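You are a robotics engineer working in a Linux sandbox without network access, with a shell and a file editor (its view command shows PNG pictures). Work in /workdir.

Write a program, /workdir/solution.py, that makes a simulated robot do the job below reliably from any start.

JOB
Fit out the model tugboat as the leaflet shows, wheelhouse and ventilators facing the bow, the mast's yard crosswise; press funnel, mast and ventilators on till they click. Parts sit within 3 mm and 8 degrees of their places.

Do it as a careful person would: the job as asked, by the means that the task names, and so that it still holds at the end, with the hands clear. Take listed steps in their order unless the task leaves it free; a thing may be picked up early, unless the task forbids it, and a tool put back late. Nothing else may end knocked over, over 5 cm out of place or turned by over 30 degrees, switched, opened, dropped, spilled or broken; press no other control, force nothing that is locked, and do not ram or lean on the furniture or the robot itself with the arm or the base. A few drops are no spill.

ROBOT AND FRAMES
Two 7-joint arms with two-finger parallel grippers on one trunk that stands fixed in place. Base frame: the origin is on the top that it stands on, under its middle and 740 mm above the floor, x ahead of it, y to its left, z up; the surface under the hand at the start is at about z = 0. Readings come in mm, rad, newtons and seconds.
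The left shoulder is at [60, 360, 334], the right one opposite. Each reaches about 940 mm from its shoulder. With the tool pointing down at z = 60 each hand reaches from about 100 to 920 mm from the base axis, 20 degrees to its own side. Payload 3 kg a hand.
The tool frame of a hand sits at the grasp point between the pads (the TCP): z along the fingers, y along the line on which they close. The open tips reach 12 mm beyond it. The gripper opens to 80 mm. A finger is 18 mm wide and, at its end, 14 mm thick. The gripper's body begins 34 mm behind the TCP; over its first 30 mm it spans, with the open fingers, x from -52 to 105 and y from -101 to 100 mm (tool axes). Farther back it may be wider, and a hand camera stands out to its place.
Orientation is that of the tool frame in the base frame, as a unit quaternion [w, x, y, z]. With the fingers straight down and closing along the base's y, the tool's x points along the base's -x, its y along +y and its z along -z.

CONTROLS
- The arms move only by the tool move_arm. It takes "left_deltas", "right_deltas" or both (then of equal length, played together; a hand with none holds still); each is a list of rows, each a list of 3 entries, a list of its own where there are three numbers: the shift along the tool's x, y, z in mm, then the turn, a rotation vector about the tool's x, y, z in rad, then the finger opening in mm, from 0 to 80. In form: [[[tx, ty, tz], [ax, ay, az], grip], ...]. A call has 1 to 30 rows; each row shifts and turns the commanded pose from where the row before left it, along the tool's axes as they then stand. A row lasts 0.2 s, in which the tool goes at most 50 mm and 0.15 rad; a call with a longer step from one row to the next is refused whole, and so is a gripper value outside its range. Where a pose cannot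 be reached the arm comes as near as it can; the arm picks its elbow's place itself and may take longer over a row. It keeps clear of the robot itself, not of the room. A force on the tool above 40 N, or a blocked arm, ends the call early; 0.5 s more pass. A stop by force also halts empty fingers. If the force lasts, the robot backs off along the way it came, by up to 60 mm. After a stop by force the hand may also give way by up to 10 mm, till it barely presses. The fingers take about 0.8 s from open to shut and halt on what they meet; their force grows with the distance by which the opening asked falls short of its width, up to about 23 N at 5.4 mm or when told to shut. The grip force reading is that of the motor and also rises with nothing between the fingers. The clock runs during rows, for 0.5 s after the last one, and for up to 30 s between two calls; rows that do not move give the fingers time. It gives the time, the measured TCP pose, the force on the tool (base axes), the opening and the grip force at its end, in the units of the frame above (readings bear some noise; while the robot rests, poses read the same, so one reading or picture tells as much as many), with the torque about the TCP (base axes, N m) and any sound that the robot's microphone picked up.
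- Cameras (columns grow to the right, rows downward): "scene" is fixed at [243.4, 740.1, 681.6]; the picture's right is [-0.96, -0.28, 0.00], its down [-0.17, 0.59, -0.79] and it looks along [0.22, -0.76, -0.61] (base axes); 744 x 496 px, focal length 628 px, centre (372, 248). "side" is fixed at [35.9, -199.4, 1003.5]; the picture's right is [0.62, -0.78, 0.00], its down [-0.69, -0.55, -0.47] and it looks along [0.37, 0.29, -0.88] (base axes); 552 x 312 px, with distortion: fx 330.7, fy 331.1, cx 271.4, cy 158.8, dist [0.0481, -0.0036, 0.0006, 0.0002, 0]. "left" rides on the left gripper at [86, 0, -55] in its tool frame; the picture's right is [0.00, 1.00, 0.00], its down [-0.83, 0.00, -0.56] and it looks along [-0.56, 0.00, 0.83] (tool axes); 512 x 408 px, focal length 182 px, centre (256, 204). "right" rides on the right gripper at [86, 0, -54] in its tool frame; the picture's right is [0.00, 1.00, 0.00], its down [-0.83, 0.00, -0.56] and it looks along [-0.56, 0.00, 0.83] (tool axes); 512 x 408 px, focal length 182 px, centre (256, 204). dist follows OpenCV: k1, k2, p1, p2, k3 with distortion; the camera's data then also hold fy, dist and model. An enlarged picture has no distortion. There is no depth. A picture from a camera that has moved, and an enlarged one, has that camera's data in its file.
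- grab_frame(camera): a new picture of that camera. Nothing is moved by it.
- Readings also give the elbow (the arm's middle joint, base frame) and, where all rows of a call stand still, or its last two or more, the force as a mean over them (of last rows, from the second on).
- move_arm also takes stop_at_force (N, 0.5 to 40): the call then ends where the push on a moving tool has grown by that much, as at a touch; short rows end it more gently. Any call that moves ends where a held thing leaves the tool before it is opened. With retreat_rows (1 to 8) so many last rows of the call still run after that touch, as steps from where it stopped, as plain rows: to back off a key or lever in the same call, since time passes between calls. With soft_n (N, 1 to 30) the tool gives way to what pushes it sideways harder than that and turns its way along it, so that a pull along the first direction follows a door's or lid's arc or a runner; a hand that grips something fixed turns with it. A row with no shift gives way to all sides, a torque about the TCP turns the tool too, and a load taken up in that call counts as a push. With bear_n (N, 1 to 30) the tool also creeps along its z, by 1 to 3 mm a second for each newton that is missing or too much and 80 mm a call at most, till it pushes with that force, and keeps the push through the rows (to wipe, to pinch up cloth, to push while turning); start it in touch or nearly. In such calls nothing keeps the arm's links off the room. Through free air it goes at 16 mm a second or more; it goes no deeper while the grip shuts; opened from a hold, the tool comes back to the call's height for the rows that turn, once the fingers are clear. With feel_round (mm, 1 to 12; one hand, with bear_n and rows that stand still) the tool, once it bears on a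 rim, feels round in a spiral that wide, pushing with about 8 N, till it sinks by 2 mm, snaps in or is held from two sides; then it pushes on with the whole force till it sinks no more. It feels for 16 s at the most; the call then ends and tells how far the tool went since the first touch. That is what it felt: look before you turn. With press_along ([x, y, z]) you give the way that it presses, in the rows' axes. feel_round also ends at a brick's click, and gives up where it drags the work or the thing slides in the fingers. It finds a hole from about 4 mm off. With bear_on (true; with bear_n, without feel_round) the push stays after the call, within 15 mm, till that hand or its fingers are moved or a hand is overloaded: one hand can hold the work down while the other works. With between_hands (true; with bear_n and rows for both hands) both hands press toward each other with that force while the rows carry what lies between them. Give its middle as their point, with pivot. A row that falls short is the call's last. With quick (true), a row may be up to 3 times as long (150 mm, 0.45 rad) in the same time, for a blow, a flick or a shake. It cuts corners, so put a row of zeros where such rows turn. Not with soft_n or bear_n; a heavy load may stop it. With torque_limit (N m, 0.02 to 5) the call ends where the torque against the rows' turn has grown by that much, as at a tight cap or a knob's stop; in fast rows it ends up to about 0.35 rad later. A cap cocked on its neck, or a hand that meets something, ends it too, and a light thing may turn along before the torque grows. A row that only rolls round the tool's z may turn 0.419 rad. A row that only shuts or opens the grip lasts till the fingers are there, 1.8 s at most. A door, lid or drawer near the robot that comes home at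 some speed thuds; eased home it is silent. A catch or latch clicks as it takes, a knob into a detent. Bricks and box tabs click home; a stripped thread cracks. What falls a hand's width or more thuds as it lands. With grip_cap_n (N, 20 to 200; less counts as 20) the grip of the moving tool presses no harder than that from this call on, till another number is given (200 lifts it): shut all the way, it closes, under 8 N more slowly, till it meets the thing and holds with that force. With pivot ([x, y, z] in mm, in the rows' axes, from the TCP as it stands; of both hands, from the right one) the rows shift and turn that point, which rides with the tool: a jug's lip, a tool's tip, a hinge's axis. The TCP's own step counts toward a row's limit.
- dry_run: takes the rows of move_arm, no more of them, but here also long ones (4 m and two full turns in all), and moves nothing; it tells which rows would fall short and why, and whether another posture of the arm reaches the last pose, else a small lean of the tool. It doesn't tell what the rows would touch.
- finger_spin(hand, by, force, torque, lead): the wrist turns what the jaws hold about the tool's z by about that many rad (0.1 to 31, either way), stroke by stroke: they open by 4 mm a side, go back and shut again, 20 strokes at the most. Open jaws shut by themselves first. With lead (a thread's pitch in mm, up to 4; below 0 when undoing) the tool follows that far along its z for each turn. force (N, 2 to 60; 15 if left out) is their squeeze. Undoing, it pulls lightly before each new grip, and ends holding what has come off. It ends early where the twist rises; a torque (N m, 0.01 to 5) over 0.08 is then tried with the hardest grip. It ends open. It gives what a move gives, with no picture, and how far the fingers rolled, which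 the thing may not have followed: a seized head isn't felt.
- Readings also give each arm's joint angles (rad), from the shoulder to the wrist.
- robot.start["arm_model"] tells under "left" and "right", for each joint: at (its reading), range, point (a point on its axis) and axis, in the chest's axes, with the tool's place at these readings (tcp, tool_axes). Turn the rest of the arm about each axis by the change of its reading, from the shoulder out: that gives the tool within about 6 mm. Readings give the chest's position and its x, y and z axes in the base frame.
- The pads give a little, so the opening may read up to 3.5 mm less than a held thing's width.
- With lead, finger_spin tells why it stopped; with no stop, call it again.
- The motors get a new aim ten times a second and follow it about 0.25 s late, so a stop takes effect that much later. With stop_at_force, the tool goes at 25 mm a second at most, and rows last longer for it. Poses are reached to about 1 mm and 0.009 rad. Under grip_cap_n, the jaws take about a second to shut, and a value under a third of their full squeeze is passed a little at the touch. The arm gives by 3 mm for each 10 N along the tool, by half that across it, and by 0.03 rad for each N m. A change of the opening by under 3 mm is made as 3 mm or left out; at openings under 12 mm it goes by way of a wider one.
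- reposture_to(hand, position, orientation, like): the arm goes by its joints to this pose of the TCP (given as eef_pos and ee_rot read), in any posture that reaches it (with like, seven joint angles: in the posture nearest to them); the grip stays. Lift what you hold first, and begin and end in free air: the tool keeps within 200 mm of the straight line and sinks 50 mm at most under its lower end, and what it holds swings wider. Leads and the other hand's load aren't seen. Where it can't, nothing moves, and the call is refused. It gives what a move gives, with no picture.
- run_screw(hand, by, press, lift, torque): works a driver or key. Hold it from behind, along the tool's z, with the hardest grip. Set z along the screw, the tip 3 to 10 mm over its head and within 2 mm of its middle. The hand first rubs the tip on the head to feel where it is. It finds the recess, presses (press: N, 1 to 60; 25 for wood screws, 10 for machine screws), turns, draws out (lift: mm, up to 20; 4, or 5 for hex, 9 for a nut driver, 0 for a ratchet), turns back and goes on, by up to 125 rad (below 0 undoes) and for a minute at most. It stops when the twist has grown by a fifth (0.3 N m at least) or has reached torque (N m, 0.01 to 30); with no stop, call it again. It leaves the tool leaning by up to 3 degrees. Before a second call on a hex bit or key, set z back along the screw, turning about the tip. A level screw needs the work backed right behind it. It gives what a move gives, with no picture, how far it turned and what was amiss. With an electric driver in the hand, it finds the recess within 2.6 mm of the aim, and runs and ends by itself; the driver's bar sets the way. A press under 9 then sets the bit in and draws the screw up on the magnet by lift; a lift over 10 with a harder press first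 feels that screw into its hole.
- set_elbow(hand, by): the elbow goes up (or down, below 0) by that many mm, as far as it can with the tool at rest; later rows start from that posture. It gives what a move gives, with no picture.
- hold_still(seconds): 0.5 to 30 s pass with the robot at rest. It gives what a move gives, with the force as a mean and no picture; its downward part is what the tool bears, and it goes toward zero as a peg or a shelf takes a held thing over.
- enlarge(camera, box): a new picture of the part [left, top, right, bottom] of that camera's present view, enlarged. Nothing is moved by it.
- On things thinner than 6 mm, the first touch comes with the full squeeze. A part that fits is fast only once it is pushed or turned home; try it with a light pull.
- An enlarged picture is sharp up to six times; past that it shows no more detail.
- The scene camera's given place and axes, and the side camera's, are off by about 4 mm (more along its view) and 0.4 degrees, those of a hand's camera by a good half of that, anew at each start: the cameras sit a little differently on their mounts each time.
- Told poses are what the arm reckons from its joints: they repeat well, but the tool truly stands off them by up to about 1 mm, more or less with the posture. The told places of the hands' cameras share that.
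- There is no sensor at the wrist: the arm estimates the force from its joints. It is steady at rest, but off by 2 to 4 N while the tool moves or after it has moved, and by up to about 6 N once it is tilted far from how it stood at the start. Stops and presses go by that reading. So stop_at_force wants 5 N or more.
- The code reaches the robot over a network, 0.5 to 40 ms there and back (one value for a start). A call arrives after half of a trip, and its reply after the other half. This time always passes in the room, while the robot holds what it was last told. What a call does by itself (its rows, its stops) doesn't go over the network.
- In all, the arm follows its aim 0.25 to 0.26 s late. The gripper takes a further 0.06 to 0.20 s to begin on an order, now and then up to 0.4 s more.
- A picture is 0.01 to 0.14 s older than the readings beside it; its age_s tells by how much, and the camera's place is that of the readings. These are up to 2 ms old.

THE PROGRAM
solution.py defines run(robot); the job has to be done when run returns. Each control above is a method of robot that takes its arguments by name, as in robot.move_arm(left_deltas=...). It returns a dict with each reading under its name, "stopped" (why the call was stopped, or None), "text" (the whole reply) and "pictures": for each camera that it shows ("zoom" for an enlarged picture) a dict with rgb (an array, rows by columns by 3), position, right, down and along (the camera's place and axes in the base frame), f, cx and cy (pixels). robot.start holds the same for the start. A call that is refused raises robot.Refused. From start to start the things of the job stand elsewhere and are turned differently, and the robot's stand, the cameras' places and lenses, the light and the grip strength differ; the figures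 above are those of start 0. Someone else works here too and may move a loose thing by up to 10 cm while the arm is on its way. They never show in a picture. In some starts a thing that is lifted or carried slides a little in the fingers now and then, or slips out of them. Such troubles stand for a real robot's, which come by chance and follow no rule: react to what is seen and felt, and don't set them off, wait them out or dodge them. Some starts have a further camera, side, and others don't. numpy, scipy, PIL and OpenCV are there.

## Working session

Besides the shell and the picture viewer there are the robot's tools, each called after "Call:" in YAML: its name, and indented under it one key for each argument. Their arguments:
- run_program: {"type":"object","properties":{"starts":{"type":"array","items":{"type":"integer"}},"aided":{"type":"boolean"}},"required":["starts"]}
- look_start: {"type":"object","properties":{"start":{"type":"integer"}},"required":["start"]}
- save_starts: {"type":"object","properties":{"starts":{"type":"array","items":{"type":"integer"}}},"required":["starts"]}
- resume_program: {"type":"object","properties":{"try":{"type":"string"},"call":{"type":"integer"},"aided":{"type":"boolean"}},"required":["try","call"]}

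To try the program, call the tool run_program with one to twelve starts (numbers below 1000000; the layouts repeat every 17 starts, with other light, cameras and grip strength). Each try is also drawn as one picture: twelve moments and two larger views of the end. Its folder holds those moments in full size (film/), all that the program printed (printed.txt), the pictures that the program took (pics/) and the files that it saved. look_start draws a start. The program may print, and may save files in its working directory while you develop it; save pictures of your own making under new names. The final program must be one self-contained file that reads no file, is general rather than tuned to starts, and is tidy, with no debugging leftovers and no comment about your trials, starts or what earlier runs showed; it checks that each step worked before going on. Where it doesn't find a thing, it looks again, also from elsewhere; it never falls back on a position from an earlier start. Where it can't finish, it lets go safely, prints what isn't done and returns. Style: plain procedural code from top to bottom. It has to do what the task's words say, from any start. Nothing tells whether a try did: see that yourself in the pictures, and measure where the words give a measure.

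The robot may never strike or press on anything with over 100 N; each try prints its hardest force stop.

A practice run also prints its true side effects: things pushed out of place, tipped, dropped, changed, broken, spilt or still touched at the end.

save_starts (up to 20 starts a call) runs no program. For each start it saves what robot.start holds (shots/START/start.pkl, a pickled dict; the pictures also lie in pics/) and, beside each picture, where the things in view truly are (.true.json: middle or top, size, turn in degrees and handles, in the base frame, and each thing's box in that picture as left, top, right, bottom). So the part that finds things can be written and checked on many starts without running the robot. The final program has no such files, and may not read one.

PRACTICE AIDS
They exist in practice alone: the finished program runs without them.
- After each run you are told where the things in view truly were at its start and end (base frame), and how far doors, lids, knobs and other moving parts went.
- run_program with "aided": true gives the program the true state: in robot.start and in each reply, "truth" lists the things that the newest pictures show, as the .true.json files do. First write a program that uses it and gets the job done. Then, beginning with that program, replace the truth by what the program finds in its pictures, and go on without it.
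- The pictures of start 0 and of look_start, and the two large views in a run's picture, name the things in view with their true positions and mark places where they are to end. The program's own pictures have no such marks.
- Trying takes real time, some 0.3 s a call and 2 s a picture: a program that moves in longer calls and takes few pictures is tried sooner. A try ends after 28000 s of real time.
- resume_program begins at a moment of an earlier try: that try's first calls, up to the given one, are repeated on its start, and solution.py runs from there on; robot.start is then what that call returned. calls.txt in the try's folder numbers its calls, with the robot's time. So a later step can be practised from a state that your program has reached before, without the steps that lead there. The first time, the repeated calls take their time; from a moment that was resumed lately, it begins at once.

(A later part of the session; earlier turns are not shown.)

```bash
cd /workdir; cat src/50_arms.py src/55_move.py
```

```text
# ---------------------------------------------------------------- the arms

HANDS = ("left", "right")
ARMS = {}  # the joints and the camera of each arm
NOW = {}  # the latest readings
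DOWN = turn(Y, 180)
LINK_RADIUS = 62
PARKING, PARKING_RISE = np.array([305, 410, 530]), 150
CAMERA = np.array([86, 0, -55])  # about where a camera sits in the tool frame


def learn_joints(hand):
    chest, told = frame(np.transpose(NOW["chest axes"]), NOW["chest position"]), NOW["arm_model"][hand]
    low, high = np.transpose(told["range"])
    return dict(at=np.array(told["at"]), low=low, high=high, point=carry(chest, told["point"]),
                axis=unit(told["axis"]) @ chest[:3, :3].T, tool=chest @ frame(np.transpose(told["tool_axes"]), told["tcp"]),
                failed=[])


def tool_pose(hand):
    return frame(Rotation.from_quat(np.roll(NOW[hand + "_ee_rot"], -1)).as_matrix(), NOW[hand + "_eef_pos"])


def posture_of(hand):
    return np.array(NOW[hand + "_joint angles"], float)


def forward(hand, postures):
    """Tool poses, joint places and joint axes for rows of joint angles."""
    arm, places, axes = ARMS[hand], [], []
    moved = np.tile(np.eye(4), (len(postures), 1, 1))
    for point, axis, angle in zip(arm["point"], arm["axis"], (postures - arm["at"]).T):
        places.append(moved[:, :3, :3] @ point + moved[:, :3, 3])
        axes.append(moved[:, :3, :3] @ axis)
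        moved[:, :3, :3] = moved[:, :3, :3] @ Rotation.from_rotvec(np.outer(angle, axis)).as_matrix()
        moved[:, :3, 3] = places[-1] - moved[:, :3, :3] @ point
    return moved @ arm["tool"], np.stack(places, 1), np.stack(axes, 1)


def solve(hand, goals, seeds, rounds=36):
    """Joint angles near the seeds that put the tool on the goals, and whether they do."""
    arm, postures = ARMS[hand], np.array(seeds, float)
    for left in range(rounds, 0, -1):
        tools, places, axes = forward(hand, postures)
        error = np.c_[(goals[:, :3, 3] - tools[:, :3, 3]) / 300, rotvec(goals[:, :3, :3] @ tools[:, :3, :3].transpose(0, 2, 1))]
        slopes = np.concatenate([np.cross(axes, tools[:, None, :3, 3] - places) / 300, axes], 2)
        drift = 0.3 * (np.clip(postures, arm["low"] + 0.5, arm["high"] - 0.5) - postures)
        drift[:, 2] += 0.3 * (seeds[:, 2] - postures[:, 2])
        drift *= left > 8
        square = slopes.transpose(0, 2, 1) @ slopes + 1e-3 * np.eye(6)
        step = drift + (slopes @ np.linalg.solve(square, (error - (drift[:, None] @ slopes)[:, 0])[..., None]))[..., 0]
        postures = np.clip(postures + step / np.maximum(1, np.abs(step).max(1, keepdims=True) / 0.4), arm["low"], arm["high"])
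    return postures, np.linalg.norm(error, axis=1) < 3e-3


def link_balls(hand, postures):
    """The middles of balls that cover an arm from its elbow to its wrist."""
    tools, places, axes = forward(hand, postures)
    balls = [places[:, joint] + 60 * s * axes[:, joint] for joint in (3, 5) for s in SIDES]
    balls += [places[:, 3] + part * (places[:, 5] - places[:, 3]) for part in np.linspace(0, 1, 6)]
    return np.stack(balls + [tools[:, :3, 3] - back * tools[:, :3, 2] for back in (170, 230)], 1)


def arm_clearance(hand, postures, surroundings):
    """How far the links stay off the room and the things in it."""
    balls = link_balls(hand, postures)
    walls, dots = surroundings
    gaps = np.minimum(distances(walls, balls.reshape(-1, 3)).min(1), cKDTree(dots[::5]).query(balls.reshape(-1, 3))[0])
    return gaps.reshape(balls.shape[:2]).min(1) - LINK_RADIUS


def parking(hand):
    return shift(*PARKING * (1, 1 if hand == "left" else -1, 1)) @ DOWN


def near_other_hand(hand, postures):
    """Whether the links come near to where the other hand waits."""
    offsets = link_balls(hand, postures) - parking(HANDS[hand == "left"])[:3, 3]
    return np.linalg.norm(np.minimum(offsets, (np.inf, np.inf, 0)), axis=2).min(1) < 190


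def crowding(hand, tools):
    """A cost for tool poses that bring a hand near the column of the other arm."""
    corners = hand_body(80)["corners"] @ tools[:, :2, :3].transpose(0, 2, 1) + tools[:, None, :2, 3]
    return 0.05 * np.clip(175 - np.linalg.norm(corners - ARMS[HANDS[hand == "left"]]["point"][0, :2], axis=2).min(1), 0, None)


def strain(hand, postures):
    """How awkward postures are: near a joint's end, stretched out, or with a straight wrist or a low elbow."""
    arm = ARMS[hand]
    spare = np.minimum(postures - arm["low"], arm["high"] - postures)
    spare[:, 3] = np.minimum(spare[:, 3] + 0.05, postures[:, 3] - 0.55)
    spare[:, 5] = np.minimum(spare[:, 5], postures[:, 5] - 0.1)
    cost = 12 * (np.clip(0.45 - spare, 0, 1) ** 2).sum(1) + 0.5 * postures[:, 2] ** 2 + 0.08 * postures[:, 4] ** 2
    return np.where(spare.min(1) > 0.03, cost + 40 * np.clip(0.13 - spare.min(1), 0, 1), np.inf)


def postures_for(hand, ways, surroundings):
    """For ways of a few near tool poses each, the best posture at each way's last pose, and its cost."""
    ways = np.asarray(ways)
    seeds = np.array([(-0.8 * elbow, 0.3, elbow, 2.0, wrist, 1.2, roll) for elbow, wrist in
                      ((0, 0), (0, 1.4), (0, -1.4), (0.7, -1), (-0.7, 1), (0.7, 1), (-0.7, -1)) for roll in (-2.6, -0.8, 1.0)])
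    postures = np.tile(seeds, (len(ways), 1))
    goals = np.repeat(ways, len(seeds), 0)
    outward = goals[:, 0, :2, 3] - 190 * goals[:, 0, :2, 2] - ARMS[hand]["point"][0, :2]
    postures[:, 0] += np.arctan2(outward[:, 1], outward[:, 0]) * ARMS[hand]["axis"][0, 2]
    costs = np.zeros(len(goals))
    for k in range(ways.shape[1]):
        alive = np.isfinite(costs)
        if alive.any():
            postures[alive], reached = solve(hand, goals[alive, k], postures[alive], 14 if k else 36)
            gaps = arm_clearance(hand, postures[alive], surroundings)
            cost = strain(hand, postures[alive]) + 0.25 * np.clip(26 - gaps, 0, None)
            free = reached & (gaps > 10) & ~near_other_hand(hand, postures[alive])
            costs[alive] = np.maximum(costs[alive], np.where(free, cost, np.inf))
    costs += 0.04 * np.abs(postures - posture_of(hand)).max(1) + np.repeat(crowding(hand, ways[:, -1]), len(seeds))
    for failed in ARMS[hand]["failed"]:
        costs += 5 * (np.abs(postures - failed).max(1) < 0.4)
    best = costs.reshape(len(ways), -1).argmin(1) + len(seeds) * np.arange(len(ways))
    return postures[best], costs[best]


# ---------------------------------------------------------------- moving

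TOUCH, BUMP = 8, 15  # the forces in N that end a feeling move and an ordinary one


class Setback(Exception):
    """A step did not work."""


def act(call, **arguments):
    """Makes a call to the robot, keeps the readings and returns why it stopped early, if it did."""
    NOW.update(call(**arguments))
    calllog(arguments)  #DEV
    if LOAD and not any(holding(hand) for hand in HANDS):
        del PLACES[LOAD.popitem()[0]]
        raise Setback("it has left the fingers")
    return NOW["stopped"]


def holding(hand):
    return ARMS[hand]["grip"] == 0 and NOW[hand + "_finger_gap"] > 1.5


def glide(robot, hand, goal, step=25, **options):
    """Moves the tool straight to a pose, by that many mm a row at most."""
    here = tool_pose(hand)
    way, spin = (inverse(here) @ goal)[:3, 3], rotvec(here[:3, :3].T @ goal[:3, :3])
    count = int(min(max(np.linalg.norm(way) / step, np.linalg.norm(spin) / 0.08), 29)) + 1
    rows = [[Rotation.from_rotvec(-spin * k / count).apply(way / count).tolist(), (spin / count).tolist(), ARMS[hand]["grip"]]
            for k in range(count)]
    return act(robot.move_arm, **{hand + "_deltas": rows}, **options)


def set_grip(robot, hand, opening):
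    ARMS[hand]["grip"] = float(opening)
    act(robot.move_arm, **{hand + "_deltas": [[[0, 0, 0], [0, 0, 0], float(opening)]] * 3})


def draw_back(robot, hand, length):
    """Draws the fingers straight back; if they catch, they open a little wider and go on a little higher."""
    goal = tool_pose(hand) @ shift(0, 0, -length)
    for _ in range(2):
        if not glide(robot, hand, goal, 5, stop_at_force=BUMP):
            break
        set_grip(robot, hand, min(80, ARMS[hand]["grip"] + 5))
        glide(robot, hand, shift(0, 0, 2) @ tool_pose(hand))
        goal = shift(0, 0, 2) @ goal


def tool_clearance(hand, tool, surroundings, enough):
    """How far a hand and its load stay off their surroundings."""
    gap = clearance(hand_body(round(NOW[hand + "_finger_gap"])), tool, surroundings, enough)
    for name, held in LOAD.items():
        gap = clearance(SHAPES[kind_of(name)], tool @ held, surroundings, gap) if holding(hand) else gap
    return gap


def scene_for_travel(hand):
    """The scene with the other arm in it, and with a layer over the table for parts that may have been moved."""
    other = HANDS[hand == "left"]
    balls = link_balls(other, posture_of(other)[None])[0]
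    pieces = [box("", *(ball[:, None] + (-LINK_RADIUS - 25, LINK_RADIUS + 25))) for ball in balls]
    pieces += [("", carry(tool_pose(other), hand_body(80)["corners"])), box("", (-900, 1200), (-1200, 1200), (0, 55)),
               lathe("", [(240, 100), (450, 100)], shift(*ARMS[other]["point"][0, :2], 0), 16)]
    return room(pieces), scene(*LOAD)[1]


def lifted(hand, posture, surroundings):
    """The posture raised straight up till the hand is well clear of everything, or as far as it goes."""
    tools = np.array([shift(0, 0, rise) for rise in range(0, 200, 15)]) @ forward(hand, posture[None])[0]
    postures, reached = solve(hand, tools, np.tile(posture, (len(tools), 1)), 14)
    options = [(tool_clearance(hand, tool, surroundings, 35), raised) for tool, raised in zip(tools[reached], postures[reached])]
    return max(options, key=lambda option: option[0], default=(0, posture))


def leg_is_clear(hand, end, via, surroundings, margin):
    """Whether the arm swings freely between a posture with so much room round it and one in the open."""
    postures = np.linspace(end, via, int(np.abs(via - end).max() / 0.04) + 3)
    tools = forward(hand, postures)[0]
    margins = np.minimum(25, margin - 4 + 0.2 * np.linalg.norm(tools[:, :3, 3] - tools[0, :3, 3], axis=1))
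    gaps = arm_clearance(hand, postures, surroundings)
    return gaps.min() > min(gaps[0] - 2, 12) and all(
        tool_clearance(hand, tools[k], surroundings, margins[k]) >= margins[k] for k in np.random.permutation(len(tools)))


def route(hand, start, end, surroundings, margins):
    """Postures between which the arm can swing straight from start to end; none if there is no free way."""
    middle, arm = (start + end) / 2, ARMS[hand]
    vias = [middle - rise * np.array((0, 1, 0, 0.2, 0, -1.2, 0)) for rise in (0, 0.1, -0.1, 0.25, 0.45)]
    vias += list(vias[1] + np.random.normal(size=(600, 7)) * np.outer(np.linspace(0.05, 0.6, 600), (1, 1, 1, 1, 2, 1, 2)))
    if LOAD:  # a part is carried low over the board, not over the bare table
        first, midway, last = forward(hand, np.array([start, middle, end]))[0]
        place = np.maximum((first + last)[:3, 3] / 2, (PLACES["board"][0, 3] - 45, -np.inf, 0))
        tools = np.array([frame(midway[:3, :3], place + rise * Z) for rise in range(0, 100, 20)])
        vias[:0] = solve(hand, tools, np.tile(middle, (len(tools), 1)), 14)[0]
    for via in np.clip(vias, arm["low"] + 0.1, arm["high"] - 0.1):
        if all(leg_is_clear(hand, posture, via, surroundings, margin) for posture, margin in zip((start, end), margins)):
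            return [start, end] if np.abs(via - middle).max() < 0.05 else [start, via, end]
    return []


def reposture(robot, hand, posture):
    """Swings an arm a short way by its joints; False if it does not get there."""
    tools = forward(hand, np.linspace(posture_of(hand), posture, 5)[1:])[0]
    try:
        return not act(robot.reposture_to, hand=hand, position=tools[-1, :3, 3].tolist(), like=posture.tolist(),
                       orientation=np.roll(Rotation.from_matrix(tools[-1, :3, :3]).as_quat(), 1).tolist())
    except robot.Refused:  # straight moves may come nearer to the robot itself
        note("! refused", hand, tools[-1], posture, "from", posture_of(hand))  #DEV
        return not any(glide(robot, hand, tool, 15) for tool in tools) and np.abs(posture_of(hand) - posture).max() < 0.5


def swing_to(robot, hand, posture):
    """Takes an arm to a posture: straight up, across through free air, and straight down. True if it gets there."""
    surroundings = scene_for_travel(hand)
    (first, start), (last, end) = lifted(hand, posture_of(hand), surroundings), lifted(hand, posture, surroundings)
    stops = route(hand, start, end, surroundings, (first, last)) if last > 5 else []
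    steps = [step for a, b in zip(stops, stops[1:])
             for step in np.linspace(a, b, int((np.abs(b - a) / (0.7, 0.5, 0.7, 0.7, 1.2, 0.9, 2)).max()) + 2)[1:]]
    here, raised, goal = forward(hand, np.array([posture_of(hand), start, posture]))[0]
    rise = (raised - here)[2, 3]
    if (not stops or (rise > 5 and glide(robot, hand, shift(0, 0, rise) @ tool_pose(hand)))
            or not all(reposture(robot, hand, step) for step in steps)
            or glide(robot, hand, goal, 10, stop_at_force=BUMP) or np.linalg.norm((tool_pose(hand) - goal)[:3, 3]) > 12):
        note("! no way", hand, len(stops), first, last, goal, posture)  #DEV
        ARMS[hand]["failed"].append(posture)
        return False
    return True


def parked(hand):
    return tool_pose(hand)[2, 3] > PARKING[2] - 30 and tool_pose(hand)[0, 3] < PARKING[0] + 30


def park(robot, hand):
    """Draws a hand back in front of its own shoulder, and raises it there, where no shelf is overhead."""
    top = parking(hand)
    for _ in range(3):
        if not parked(hand) and swing_to(robot, hand, postures_for(hand, [[top, shift(0, 0, -PARKING_RISE) @ top]], scene(*LOAD))[0][0]):
            glide(robot, hand, top, 45)


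def travel(robot, hand, posture):
    park(robot, HANDS[hand == "left"])
    if parked(hand):
        glide(robot, hand, shift(0, 0, -PARKING_RISE) @ tool_pose(hand), 45)
    return swing_to(robot, hand, posture)


def travel_to_best(robot, ways, costs, hands=HANDS):
    """Takes a hand to the end of the way that suits an arm best; returns the hand and the way."""
    for _ in range(4 if len(ways) else 0):
        surroundings, options = scene(*LOAD), []
        for hand in hands:
            postures, strains = postures_for(hand, ways, surroundings)
            options += zip(strains + costs, [hand] * len(ways), postures, ways)
        cost, hand, posture, way = min(options, key=lambda option: option[0])
        if np.isfinite(cost) and travel(robot, hand, posture):
            return hand, way
    raise Setback("no arm gets there")
```

```bash
cd /workdir; cat src/60_look.py
```

```text
# ---------------------------------------------------------------- looking

PARTS = ("deckhouse", "wheelhouse", "funnel", "vent 1", "vent 2", "winch", "lifeboat", "mast")


def camera_pose(picture):
    axes = np.transpose([picture["right"], picture["down"], picture["along"]])
    return frame(Rotation.from_matrix(axes).as_matrix(), picture["position"])


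def learn_camera(hand):
    picture = NOW["pictures"][hand]
    return dict(camera=inverse(tool_pose(hand)) @ camera_pose(picture), f=picture["f"],
                centre=np.array([picture["cx"], picture["cy"]]), size=np.array(picture["rgb"].shape[1::-1]))


def view_from(hand, tool):
    """What a hand's camera takes in with the tool in a pose, without the picture."""
    arm = ARMS[hand]
    camera, fingers = tool @ arm["camera"], solid(hand_pieces(NOW[hand + "_finger_gap"])[:9])
    return dict(to_camera=inverse(camera), eye=camera[:3, 3], f=arm["f"], centre=arm["centre"], size=arm["size"],
                tool=tool, hands=[(fingers, tool)])


def look(robot, hand, points=None):
    """A view from a hand's camera, enlarged as far as it still shows the points."""
    arm = ARMS[hand]
    size, spots = arm["size"], np.array([(0, 0), arm["size"]])
    if points is not None:
        spots = np.clip(project(view_from(hand, tool_pose(hand)), points)[0], 0, size)
    share = np.clip((np.ptp(spots, axis=0) / size).max(), 1 / 6, 1)
    corner = np.clip((spots.min(0) + spots.max(0) - share * size) / 2, 0, (1 - share) * size)
    reply = robot.enlarge(camera=hand, box=np.r_[corner, corner + share * size].astype(int).tolist())
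    if DEVLOG["n"] < 1: note(list(reply), reply["text"])  #DEV
    NOW.update(reply)
    picture = NOW["pictures"]["zoom"]
    image = cv2.GaussianBlur(picture["rgb"].astype(np.float32), (0, 0), 1)
    tool, tint = frame(camera_pose(picture)[:3, :3] @ arm["camera"][:3, :3].T, tool_pose(hand)[:3, 3]), tints(image)
    if "green" not in arm and (tint[..., 0] < -0.15).mean() > 0.03:
        arm["green"] = np.median(tint[tint[..., 0] < -0.15], axis=0)
    view = dict(view_from(hand, tool), image=image, tint=tint - arm.get("green", 0), f=picture["f"],
                centre=np.array([picture["cx"], picture["cy"]]) - 0.5, size=np.array(image.shape[1::-1]))
    keep(view, hand)  #DEV
    return view


def surround(shape, pose, margin):
    """Points that frame a shape with a margin."""
    corners = carry(pose, shape["corners"])
    return np.concatenate([corners + s * margin * axis for s in SIDES for axis in np.eye(3)])


def calibrate(robot, hand):
    """Finds how a camera really sits on its hand, from where it sees the open fingers; False if that is not clear."""
    fingers = model(finger_pieces(81.2), 1)
    view = dict(look(robot, hand, surround(fingers, tool_pose(hand), 10)), hands=[])
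    starts = [shift(*(offset + (0, 0, along)) @ view["to_camera"][:3, :3]) for offset in AROUND for along in range(-12, 13, 4)]
    pose, share = max((fit(fingers, start @ view["tool"], [view], (), (4, 3, 2, 1.5, 1), leeway(5, 0), 0.001) for start in starts),
                      key=lambda result: result[1])
    if share > 0.4:
        ARMS[hand]["camera"] = inverse(pose) @ view["tool"] @ ARMS[hand]["camera"]
    note("mount", hand, ARMS[hand]["camera"][:3, 3], share)  #DEV
    return share > 0.4


def patches(mask):
    """The pixels of the largest patches in a mask."""
    _, labels, stats, _ = cv2.connectedComponentsWithStats(cv2.morphologyEx(mask.astype(np.uint8), cv2.MORPH_OPEN, np.ones((3, 3))))
    areas = np.r_[0, stats[1:, cv2.CC_STAT_AREA]]
    return np.argwhere((areas > 0.15 * areas.max())[labels])[:, ::-1]


def outline_of(view, mask, z):
    """The pose, with x along it, and the length of the rectangle round patches that lie at a height."""
    spots = patches(mask)
    if len(spots) < 100:
        return np.eye(4), 0
    centre, sides, angle = cv2.minAreaRect(on_level(view, spots, z)[:, :2].astype(np.float32))
    return shift(*centre, z) @ turn(Z, (angle + 90 * (sides[1] > sides[0])) % 180), max(sides)


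def find_board_and_hull(view):
    """Notes where the board and the hull are; False if the view does not show both."""
    board, length = outline_of(view, likeness(view["tint"], TINTS["board"]) > 0.3, BOARD_HEIGHT)
    if abs(length - 2 * BOARD_HALF[1]) > 40:
        return False
    board = fit(model(board_pieces()[:1], 6), board @ shift(0, 0, -BOARD_HEIGHT) @ turn(Z, -90), [view], (), (12, 8, 5, 4),
                leeway((10, 10, 0), (0, 0, 3)), 0.001)[0]
    over = np.abs(carry(inverse(board), on_level(view, pixels(view), DECK_HEIGHT))[:, :2]) < BOARD_HALF - (0, 60)
    hull, length = outline_of(view, (likeness(view["tint"], TINTS["deck"]) > 0.3) & over.all(1).reshape(view["image"].shape[:2]), DECK_HEIGHT)
    hull, share = max((fit(SHAPES["hull"], hull @ turn(Z, angle) @ shift(along, 0, 0), [view], (), (12, 8, 5, 3), leeway((10, 10, 0), (0, 0, 5)), 0.001)
                       for angle in (0, 180) for along in (-12, 0, 12)), key=lambda result: result[1])
    note("board", board[:3, 3], board[1, 0], "hull", length, hull[:3, 3], hull[0, 0], share)  #DEV
    if share > 0.45:
        PLACES["board"] = board
        note_place("hull", hull)
    return share > 0.45


def get_bearings(robot):
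    """Has each camera look over the whole board, to learn its colours and its mount and to find the hull."""
    for hand, side in zip(HANDS, SIDES):
        set_grip(robot, hand, 80)
        for x, y in ((340, 60 * side), (380, 200 * side), (380, -80 * side)):
            travel_to_best(robot, [[shift(x, y, 335) @ turn(Y, 10) @ DOWN]], 0, [hand])
            calibrated, view = calibrate(robot, hand), look(robot, hand)
            if "green" in ARMS[hand] and find_board_and_hull(view) and calibrated:
                break
    if "hull" not in PLACES:
        raise Setback("the hull was not found")


def overview(robot, place, tilt):
    """Views of the ground round a place, from high above; none if no arm gets there."""
    ways = [[shift(*place) @ turn(Z, heading) @ shift(42, 0, 310) @ turn(Y, tilt) @ DOWN] for heading in (0, 60, -60, 120, -120)]
    with suppress(Setback):
        hand, (tool,) = travel_to_best(robot, ways, np.array((0, 6, 6, 7, 7)))
        ground = tool @ DOWN @ turn(Y, -tilt) @ shift(-42, 0, -310)
        return [look(robot, hand, carry(ground, [(x, y, 0) for x in xs for y in (-half, half)]))
                for xs, half in (((-130, 190), 200), ((-215, -20), 130), ((-40, 190), 140))]
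    return []


def survey(robot, attempt):
    """Views of the board or, at odd attempts, of the table farther out, from other places each time."""
    offset, tilt = ((0, 20), (-60, 5), (70, 25))[attempt // 2]
    if attempt % 2:
        places = [(-225, -110), (-225, 110), (-20, 450), (225, 390), (225, -390), (-20, -450)]
        return [view for x, y in places for view in overview(robot, carry(PLACES["board"], (x, y - offset * y / 600, 0)), tilt)]
    views = [view for y in (-270, -90, 270, 90) for view in overview(robot, carry(PLACES["board"], (offset / 2, y + offset, 0)), tilt)]
    note_place("hull", fit(SHAPES["hull"], PLACES["hull"], views, things("hull"), (4, 3, 2, 1.5), leeway(3, (0, 0, 1)), 1)[0])
    card = model(leaflet_pieces(), 4)
    pose, share = max((fit(card, PLACES["board"] @ shift(x, y, 0), views, things(), (12, 8, 5, 3), leeway((10, 10, 0), (0, 0, 3)), 0.5)
                       for x in (160, 178) for y in range(-80, 81, 16)), key=lambda result: result[1])
    note("leaflet", share, inverse(PLACES["board"]) @ pose)  #DEV
    if share > 0.55:
        PLACES["leaflet"] = pose
    return views


def covered(kind, pose, tool, others):
    """For each of the others, how much of a part it hides from the camera of a hand."""
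    eye, skin = carry(tool, CAMERA), carry(pose, SHAPES[kind]["skin"][:40])
    return np.array([hidden(body, carry(inverse(place), eye), carry(inverse(place), skin), 0).mean() for body, place in others])


def viewpoints(name):
    """Pairs of tool poses, side by side, from which a part can be seen closely, and a cost for each pair."""
    kind, surroundings, ways, costs = kind_of(name), scene(), [], []
    middle, others = carry(PLACES[name], SHAPES[kind]["middle"]), things(name) + [(room(), np.eye(4))]
    for heading in range(0, 360, 45):
        for tilt in (0, -20, 20, 40):
            for distance in (125, 170, 230):
                aimed = shift(*middle) @ turn(Z, heading) @ turn(Y, tilt) @ DOWN @ shift(0, 0, -distance)
                pair = [aimed @ shift(0, 40 * s, 0) for s in SIDES]
                if all(clearance(hand_body(80), tool, surroundings) >= 25 for tool in (aimed, *pair)):
                    ways.append(pair)
                    costs.append(distance / 100 + 0.3 * (tilt < 0) + 0.8 * (tilt > 30)
                                 + 3 * sum(covered(kind, PLACES[name], tool, others).sum() for tool in pair))
                    break
    return ways, np.array(costs)


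def misfit(name, pose):
    """How many mm and degrees a part in a pose is off the nearest one in which it may end."""
    offs = [inverse(seat) @ pose for seat in seats(name)]
    middle = SHAPES[kind_of(name)]["middle"]
    angles = [angle_between(off[:3, 2], Z) if kind_of(name) == "funnel" else np.degrees(np.linalg.norm(rotvec(off[:3, :3]))) for off in offs]
    return min(((np.linalg.norm(carry(off, middle) - middle), angle) for off, angle in zip(offs, angles)), key=sum, default=(99, 99))


def in_place(name, mm=2.6, degrees=5):
    distance, angle = misfit(name, PLACES[name])
    return distance < mm and angle < degrees


def find_carrier(name, views, shifts):
    """Notes where the views show the piece that a part goes on; False if they do not show it as it should be."""
    carrier = carrier_of(name)
    pose, share = refit(SHAPES[carrier], PLACES[carrier], views, things(name, carrier), leeway((2, 2, 0.7), (0.2, 0.2, 1)), shifts)
    note("carrier", carrier, share, inverse(PLACES[carrier]) @ pose, "lean", angle_between(pose[:3, 2], Z), pose[2, 3])  #DEV
    show(name + "_carrier", views[-1:], [(SHAPES[carrier], pose)], things(name, carrier))  #DEV
    if share < 0.45 or angle_between(pose[:3, 2], Z) > 2.5:
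        return False
    move_boat(carrier, pose)
    return True


def sits_right(name, views, shifts):
    """Measures a part that has been put on against what carries it; whether it is in its place."""
    kind, carrier = kind_of(name), carrier_of(name)
    seat, others = inverse(PLACES[carrier]) @ PLACES[name], [(SHAPES[kind], PLACES[name])]
    if not find_carrier(name, [dict(view, hands=view["hands"] + others) for view in views], shifts):
        return False
    starts = [PLACES[carrier] @ seat @ turn(Z, angle) for angle in (0, -12, 12)[:3 if kind in ("vent", "mast") else 1]]
    pose, share = max((refit(SHAPES[kind], start, views, things(name), leeway((1, 1, 2), (2, 2, 4), start), AROUND[:1])
                       for start in starts), key=lambda result: result[1])
    note_place(name, pose)
    note("after", name, share, agreement(kind, PLACES[name], views, things(name)), *misfit(name, pose), min((inverse(s) @ pose for s in seats(name)), key=lambda o: np.abs(o - np.eye(4)).sum(), default=None))  #DEV
    show(name + "_left", views, things())  #DEV
    return share > 0.45 and in_place(name)


def inspect(robot, name):
    """Looks at a part closely from two sides and notes its exact pose, or forgets it; returns how sure that is."""
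    kind, pose = kind_of(name), PLACES[name]
    try:
        hand, pair = travel_to_best(robot, *viewpoints(name))
    except Setback:
        del PLACES[name]
        return 0
    seated = supported(name) and misfit(name, pose)[0] < 6
    points = surround(SHAPES[kind], pose, 35 if seated else 16)
    views = [look(robot, hand, points)]
    glide(robot, hand, pair[0])
    views.append(look(robot, hand, points))
    if seated and sits_right(name, views, AROUND):
        return 1
    del PLACES[name]
    score, pose = recognise(kind, views, floor_under(carry(pose, bulk(kind))), 16, things(), [pose])
    if score > 0.2:
        score, pose = polish(kind, pose, views, things())
    note("inspect", name, score, pose)  #DEV
    show(name + "_inspect", views, [(SHAPES[kind], pose)], things())  #DEV
    if score < 0.45 or not possible(kind, pose, things()):
        return 0
    if score < 0.52 and sum(np.linalg.norm((tool - pose)[:3, 3]) < 45 for tool in TRIED) > 1:  # a likeness that fooled the hand
        return 0
    note_place(name, pose)
    return score


def find_parts(robot, names):
    """Looks for those of the parts whose places are not known, again from elsewhere if need be."""
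    for attempt in range(6):
        missing = sorted((name for name in names if name not in PLACES), key=lambda name: list(SIGNS).index(kind_of(name)))
        views = survey(robot, attempt) if missing else []
        for name in missing:
            found = []
            for pose in islice(search(kind_of(name), views, things()), 4):
                PLACES[name] = pose
                found.append((inspect(robot, name), PLACES.pop(name, None)))
                if found[-1][0] > 0.56:
                    break
            if best_of(found)[0]:
                note_place(name, best_of(found)[1])
```

```bash
cd /workdir; cat src/70_plan.py
```

```text
# ---------------------------------------------------------------- choosing how to take a part and where to put it

# How each part can be held: the closing direction (None round the upright axis), the width, the middle and a cost.
GRIPS = dict(deckhouse=[(Y, 52, (0, 0, 12), 0), (Y, 52, (22, 0, 12), 0.5), (Y, 52, (-22, 0, 12), 0.5), (Z, 26, (14, 0, 13), 1),
                        (None, 10, (-8, 0, 30.5), 2)],
             wheelhouse=[(Y, 40, (0, 0, 20), 0), (X, 34, (0, 0, 20), 0.3), (Z, 38.5, (0, 14, 19.2), 1), (Z, 38.5, (0, -14, 19.2), 1)],
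             winch=[(Y, 34, (0, 0, 19), 0), (X, 16, (0, 0, 20.6), 1)],
             lifeboat=[(X, 24, (0, 0, 23), 0), (X, 24, (0, 5, 23), 0.2), (X, 24, (0, -5, 23), 0.2), (Y, 60, (0, 0, 23), 3)],
             funnel=[(None, 28, (0, 0, 36), 0), (None, 28, (0, 0, 48), 0.2), (None, 28, (0, 0, 26), 0.4), (Z, 68, (0, 0, 34), 1.5)],
             vent=[(None, 13, (0, 0, 10.5), 0), (None, 13, (0, 0, 12), 0.1), (Y, 18, (3, 0, 28), 0.6), (Z, 38, (2, 0, 19), 1)],
             mast=[(None, 12.5, (0, 0, 26), 0), (None, 12.5, (0, 0, 32), 0.3), (None, 7, (0, 0, 50), 1), (None, 6, (0, 0, 76), 5)])
TRIED = []  # the tool poses in which a hand has gone for a part
FAIR = 4  # the cost up to which a move is good enough
RELEASE = 4.5  # how much wider than a part the fingers open to let it go


def seats(name):
    """The poses in which a part may end, leaving out those that another part has taken."""
    carrier, places, turns = SEATS[kind_of(name)]
    poses = [PLACES[carrier] @ shift(*place) @ turn(Z, angle) for place in places for angle in turns]
    return [pose for pose in poses if all(np.linalg.norm((pose - other)[:3, 3]) > 8 for _, other in things(name, "hull", "deckhouse"))]


def stands(name):
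    """For each side that a part can rest on, the present one first, poses on free spots where it can be taken anew."""
    kind = kind_of(name)
    reach = BOARD_HALF - SHAPES[kind]["radius"] * 0.8
    spots = carry(PLACES["board"], [(x, y, BOARD_HEIGHT) for x in np.linspace(-reach[0], 0, 6) for y in np.linspace(-0.7, 0.7, 15) * reach[1]])
    free = cKDTree(scene(name)[1][:, :2]).query(spots[:, :2])[0] - SHAPES[kind]["radius"]
    merit = np.minimum(free, 70) - 0.1 * np.linalg.norm(spots[:, :2] - (320, 0), axis=1)
    first = spots[merit.argmax()]
    second = spots[(merit - 99 * (np.linalg.norm(spots - first, axis=1) < 80)).argmax()]
    alike = [[(angle_between((rest @ turn(Z, angle))[2, :3], PLACES[name][2, :3]), rest @ turn(Z, angle)) for angle in SEATS[kind][2]]
             for rest in RESTS[kind]]
    rests = [rest for _, rest in sorted((min(poses, key=first_of) for poses in alike), key=first_of)]
    groups = [[shift(*spot) @ turn(Z, heading) @ rest for spot in (first, second) for heading in range(0, 360, 30)] for rest in rests]
    if kind == "vent":  # too short to be stood up on the board, as the hand would touch it
        groups[1:] = [[PLACES["hull"] @ shift(-101, y, 0) @ turn(Z, heading) for y in (0, 20) for heading in range(0, 360, 30)]]
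    return groups


def grasps(kind, pose):
    """Ways to hold a part that lies in a pose: the cost, the width and the tool's poses in its frame, deepest first."""
    up = pose[2, :3]
    for closing, width, middle, cost in GRIPS[kind]:
        if closing is not None:
            closings = [closing]
        elif abs(up[2]) < 0.7:
            closings = [carry(turn(Z, angle), unit(np.cross(up, Z))) for angle in (0, -7, 7, -14, 14)]
        else:
            closings = [carry(turn(Z, angle), Y) for angle in range(0, 180, 15)]
        for across in [s * c for c in closings for s in SIDES if abs(c @ up) < 0.4]:
            for pitch in np.arange(-55, 56, 5 if abs(up[2]) < 0.7 else 11):
                ahead = carry(turn(across, pitch), unit((up @ across) * across - up))
                axes = np.c_[np.cross(across, ahead), across, ahead]
                yield (cost + 0.3 * (pitch / 45) ** 2 + 3 * (across @ up) ** 2, width,
                       [frame(axes, middle - depth * ahead) for depth in (1, 4, 6, 7.5, 9)])


def times_tried(tool):
    return sum(np.linalg.norm((tool - old)[:3, 3]) < 9 and abs(tool[:3, 1] @ old[:3, 1]) > 0.9 for old in TRIED)


def view_cost(tool):
    """A cost for a tool pose that leans far over or has its camera low."""
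    return (angle_between(tool[:3, 2], -Z) / 75) ** 2 + max(0, 1 - (tool[2, :3] @ CAMERA) / 50) ** 2


def blindness(name, pose, goal, grasp):
    """A cost for other things that come between the camera and a part as it is taken and as it nears its goal."""
    kind = kind_of(name)
    moments = ((pose, 30, 5), (shift(0, 0, 18) @ goal, 0, 5), (goal, 0, 8 if kind in CLICKING else 1))
    return sum(weight * covered(kind, place, place @ grasp @ shift(0, 0, -back), things(name)).sum() for place, back, weight in moments)


def room_to_put(tool, width, surroundings):
    """How far the hand stays off other things as it comes down with a part, lets go and draws back."""
    gap = clearance(hand_body(width + RELEASE, 50), tool, surroundings, 5) + 0.5
    for rise in (8, 16, 30):
        gap = clearance(hand_body(width - 1), shift(0, 0, rise) @ tool, surroundings, gap) if gap > 0 else gap
    return gap


def best_opening(kind, pose, grasp, width, surroundings):
    """The widest useful opening for a grasp and how far the hand then stays off everything on its way in or out."""
    surroundings = surroundings[0], np.r_[carry(pose, SHAPES[kind]["dots"]), surroundings[1]]
    options = [(width + extra, clearance(hand_body(width + extra, 70), pose @ grasp, surroundings, extra / 3)) for extra in (14, 8, 5)]
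    return max(options, key=lambda option: option[1])


def room_to_take(kind, pose, grasp, width, surroundings):
    """Like best_opening, but with no room at all where the part is not between the fingers."""
    if clearance(hand_body(width + 3), pose @ grasp, (surroundings[0], carry(pose, SHAPES[kind]["dots"])), 1) < 0.6:
        return width, 0
    return best_opening(kind, pose, grasp, width, surroundings)


def choices(name, pose, goals, surroundings):
    """Yields the moves of a part to the goals that keep the hand clear at both ends, the likely best first."""
    kind, pairs, taking = kind_of(name), [], {}
    for index, (cost, width, depths) in enumerate(grasps(kind, pose)):
        cost += 2 * times_tried(pose @ depths[2])
        pairs += [(cost + view_cost(goal @ depths[0]), index, width, depths, goal) for goal in goals if goal[2, :3] @ depths[0][:3, 2] < -0.05]
    for cost, index, width, depths, goal in sorted(pairs, key=lambda pair: pair[0]):
        options = []
        for depth, grasp in enumerate(depths):
            if (index, depth) not in taking:
                taking[index, depth] = room_to_take(kind, pose, grasp, width, surroundings)
            opening, first = taking[index, depth]
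            second = room_to_put(goal @ grasp, width, surroundings) if first > 0.6 else 0
            if second > 0.4:
                options.append(dict(cost=cost + 0.03 * depth ** 2 + 0.6 / first + 0.6 / second, grasp=grasp, width=width, opening=opening, goal=goal))
                if min(first, second) > 3:
                    break
        if options:
            move = min(options, key=lambda option: option["cost"])
            yield dict(move, cost=move["cost"] + blindness(name, pose, goal, move["grasp"]))


def way_in(tool):
    """The poses that the hand passes to take a part, ending with the one that it comes from."""
    return [tool, shift(0, 0, 60) @ tool, tool @ shift(0, 0, -70)]


def way_down(tool):
    """The poses that the hand passes to put a part down, ending with the one that it comes from."""
    return [tool, tool @ shift(0, 0, -50), shift(0, 0, 50) @ tool]


def plan(name, pose, goals, slack=0):
    """The best move of a part from a pose to one of the goals, with the hand that makes it; None if there is none.

    With slack, the part may be let go that far above the goal.
    """
    surroundings, found = scene(name), []
    raised = [shift(0, 0, slack) @ goal for goal in goals]
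    moves = choices(name, pose, raised, scene_for_hand(name))
    for _ in range(8):
        batch = list(islice(moves, 30))
        for hand in HANDS if batch else ():
            costs = postures_for(hand, [way_down(move["goal"] @ move["grasp"]) for move in batch], surroundings)[1]
            left = [dict(move, hand=hand, cost=move["cost"] + cost) for move, cost in zip(batch, costs) if np.isfinite(cost)]
            if left:
                postures, costs = postures_for(hand, [way_in(pose @ move["grasp"]) for move in left], surroundings)
                found += [dict(move, posture=posture, cost=move["cost"] + cost, goal=shift(0, 0, -slack) @ move["goal"])
                          for move, posture, cost in zip(left, postures, costs) if np.isfinite(cost)]
        if any(move["cost"] < FAIR for move in found):
            break
    return min(found, key=lambda move: move["cost"], default=None)


def next_move(name, attempt):
    """The move that takes a part to its seat, or else to a spot from where it can better be taken there."""
    kind, pose = kind_of(name), PLACES[name]
    direct = plan(name, pose, seats(name))
    if direct and direct["cost"] < FAIR + 1 + 2 * attempt:
        return dict(direct, final=True)
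    options, groups = [(direct["cost"], dict(direct, final=True))] if direct else [], stands(name)
    for goals in groups[attempt % len(groups):] + groups[:attempt % len(groups)]:
        for _ in range(5):
            move = plan(name, pose, goals, 3)
            if not move:
                break
            onward = plan(name, move["goal"], seats(name))
            turned = angle_between(move["goal"][2, :3], pose[2, :3]) > 45
            moved = np.linalg.norm(carry(move["goal"], bulk(kind)) - carry(pose, bulk(kind))) > 40
            if onward or turned or moved:
                options.append((max(move["cost"], onward["cost"]) + 1.5 if onward else 100 - turned, dict(move, final=False)))
            if onward and onward["cost"] < FAIR:
                return min(options, key=first_of)[1]
            goals = [goal for goal in goals if gap_between(kind, goal, move["goal"]) > SHAPES[kind]["radius"] / 2]
    return min(options, key=first_of, default=(0, None))[1]


def fingertip_poses(spot):
    """Tool poses in which the shut fingers rest on a spot, each with a cost."""
    tips, surroundings = np.concatenate([points for _, points in finger_pieces(0)]), scene_for_hand()
    for tilt in (0, 15, -15, 30, -30, 44):
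        for heading in range(0, 360, 30):
            rot = turn(Z, heading) @ turn(Y, tilt) @ DOWN
            points = carry(rot, tips)
            tool = shift(*spot - points[points[:, 2] < points[:, 2].min() + 0.5].mean(0)) @ rot
            if clearance(hand_body(0, 70), shift(0, 0, 2.5) @ tool, surroundings, 2) > 1.5:
                yield tool, abs(tilt) / 30


def pushed(kind, pose, contact, step):
    """The poses that a part slides through as a finger that touches it at a point goes on by a step."""
    for point in contact + np.outer(np.arange(6) / 6, step):
        lever = (point - carry(pose, bulk(kind))) * (1, 1, 0)
        spin = np.cross(lever, step / 6) / (lever @ lever + SHAPES[kind]["radius"] ** 2 / 4)
        pose = nudged(pose, np.r_[step / 6, spin], point)
        yield pose


def ways_to_push(name):
    """For a part that cannot be taken where it lies: ways of the fingertips that push it into the open, and their costs."""
    kind, pose, target = kind_of(name), PLACES[name], carry(PLACES["board"], (-105, 0, 0)) * (1, 0, 0)
    shape, obstacles, surroundings = SHAPES[kind], scene(name), scene_for_hand(name)
    skin, pushes, ways, costs = carry(pose, shape["skin"]), [], [], []
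    for along, across in (turn(Z, angle)[:3, :2].T for angle in range(0, 360, 15)):
        for lane in np.quantile(skin @ across, (0.1, 0.5, 0.9)):
            contact = min(skin[np.abs(skin @ across - lane) < 9], key=lambda point: point @ along, default=skin[0])
            for length in (25, 70):
                path = list(pushed(kind, pose, contact, length * along))
                if all(clearance(shape, shift(0, 0, 5) @ place, obstacles, 1) > -2 for place in path):
                    count = sum(room_to_take(kind, path[-1], depths[3], width, surroundings)[1] > 1
                                for _, width, depths in list(grasps(kind, path[-1]))[::7])
                    cost = 12 / (count + 1) + np.linalg.norm(carry(path[-1], bulk(kind)) - target) / 25
                    pushes.append((cost, floor_under(contact - 18 * along), (length + 7) * along))
    for cost, spot, step in sorted(pushes, key=first_of):
        for tool, lean in fingertip_poses(spot) if len(ways) < 200 else ():
            if all(clearance(hand_body(0, 70), shift(*part * step + 2.5 * Z) @ tool, surroundings, 2) > 1.5 for part in (0.25, 0.5, 0.75, 1)):
                ways.append([shift(*step) @ tool, tool, tool @ shift(0, 0, -70)])
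                costs.append(cost + 2 * times_tried(tool) + 2 * lean + 5 * abs(tool[:3, 2] @ unit(step)))  # a sloping face wedges the part
    return ways, np.array(costs)
```

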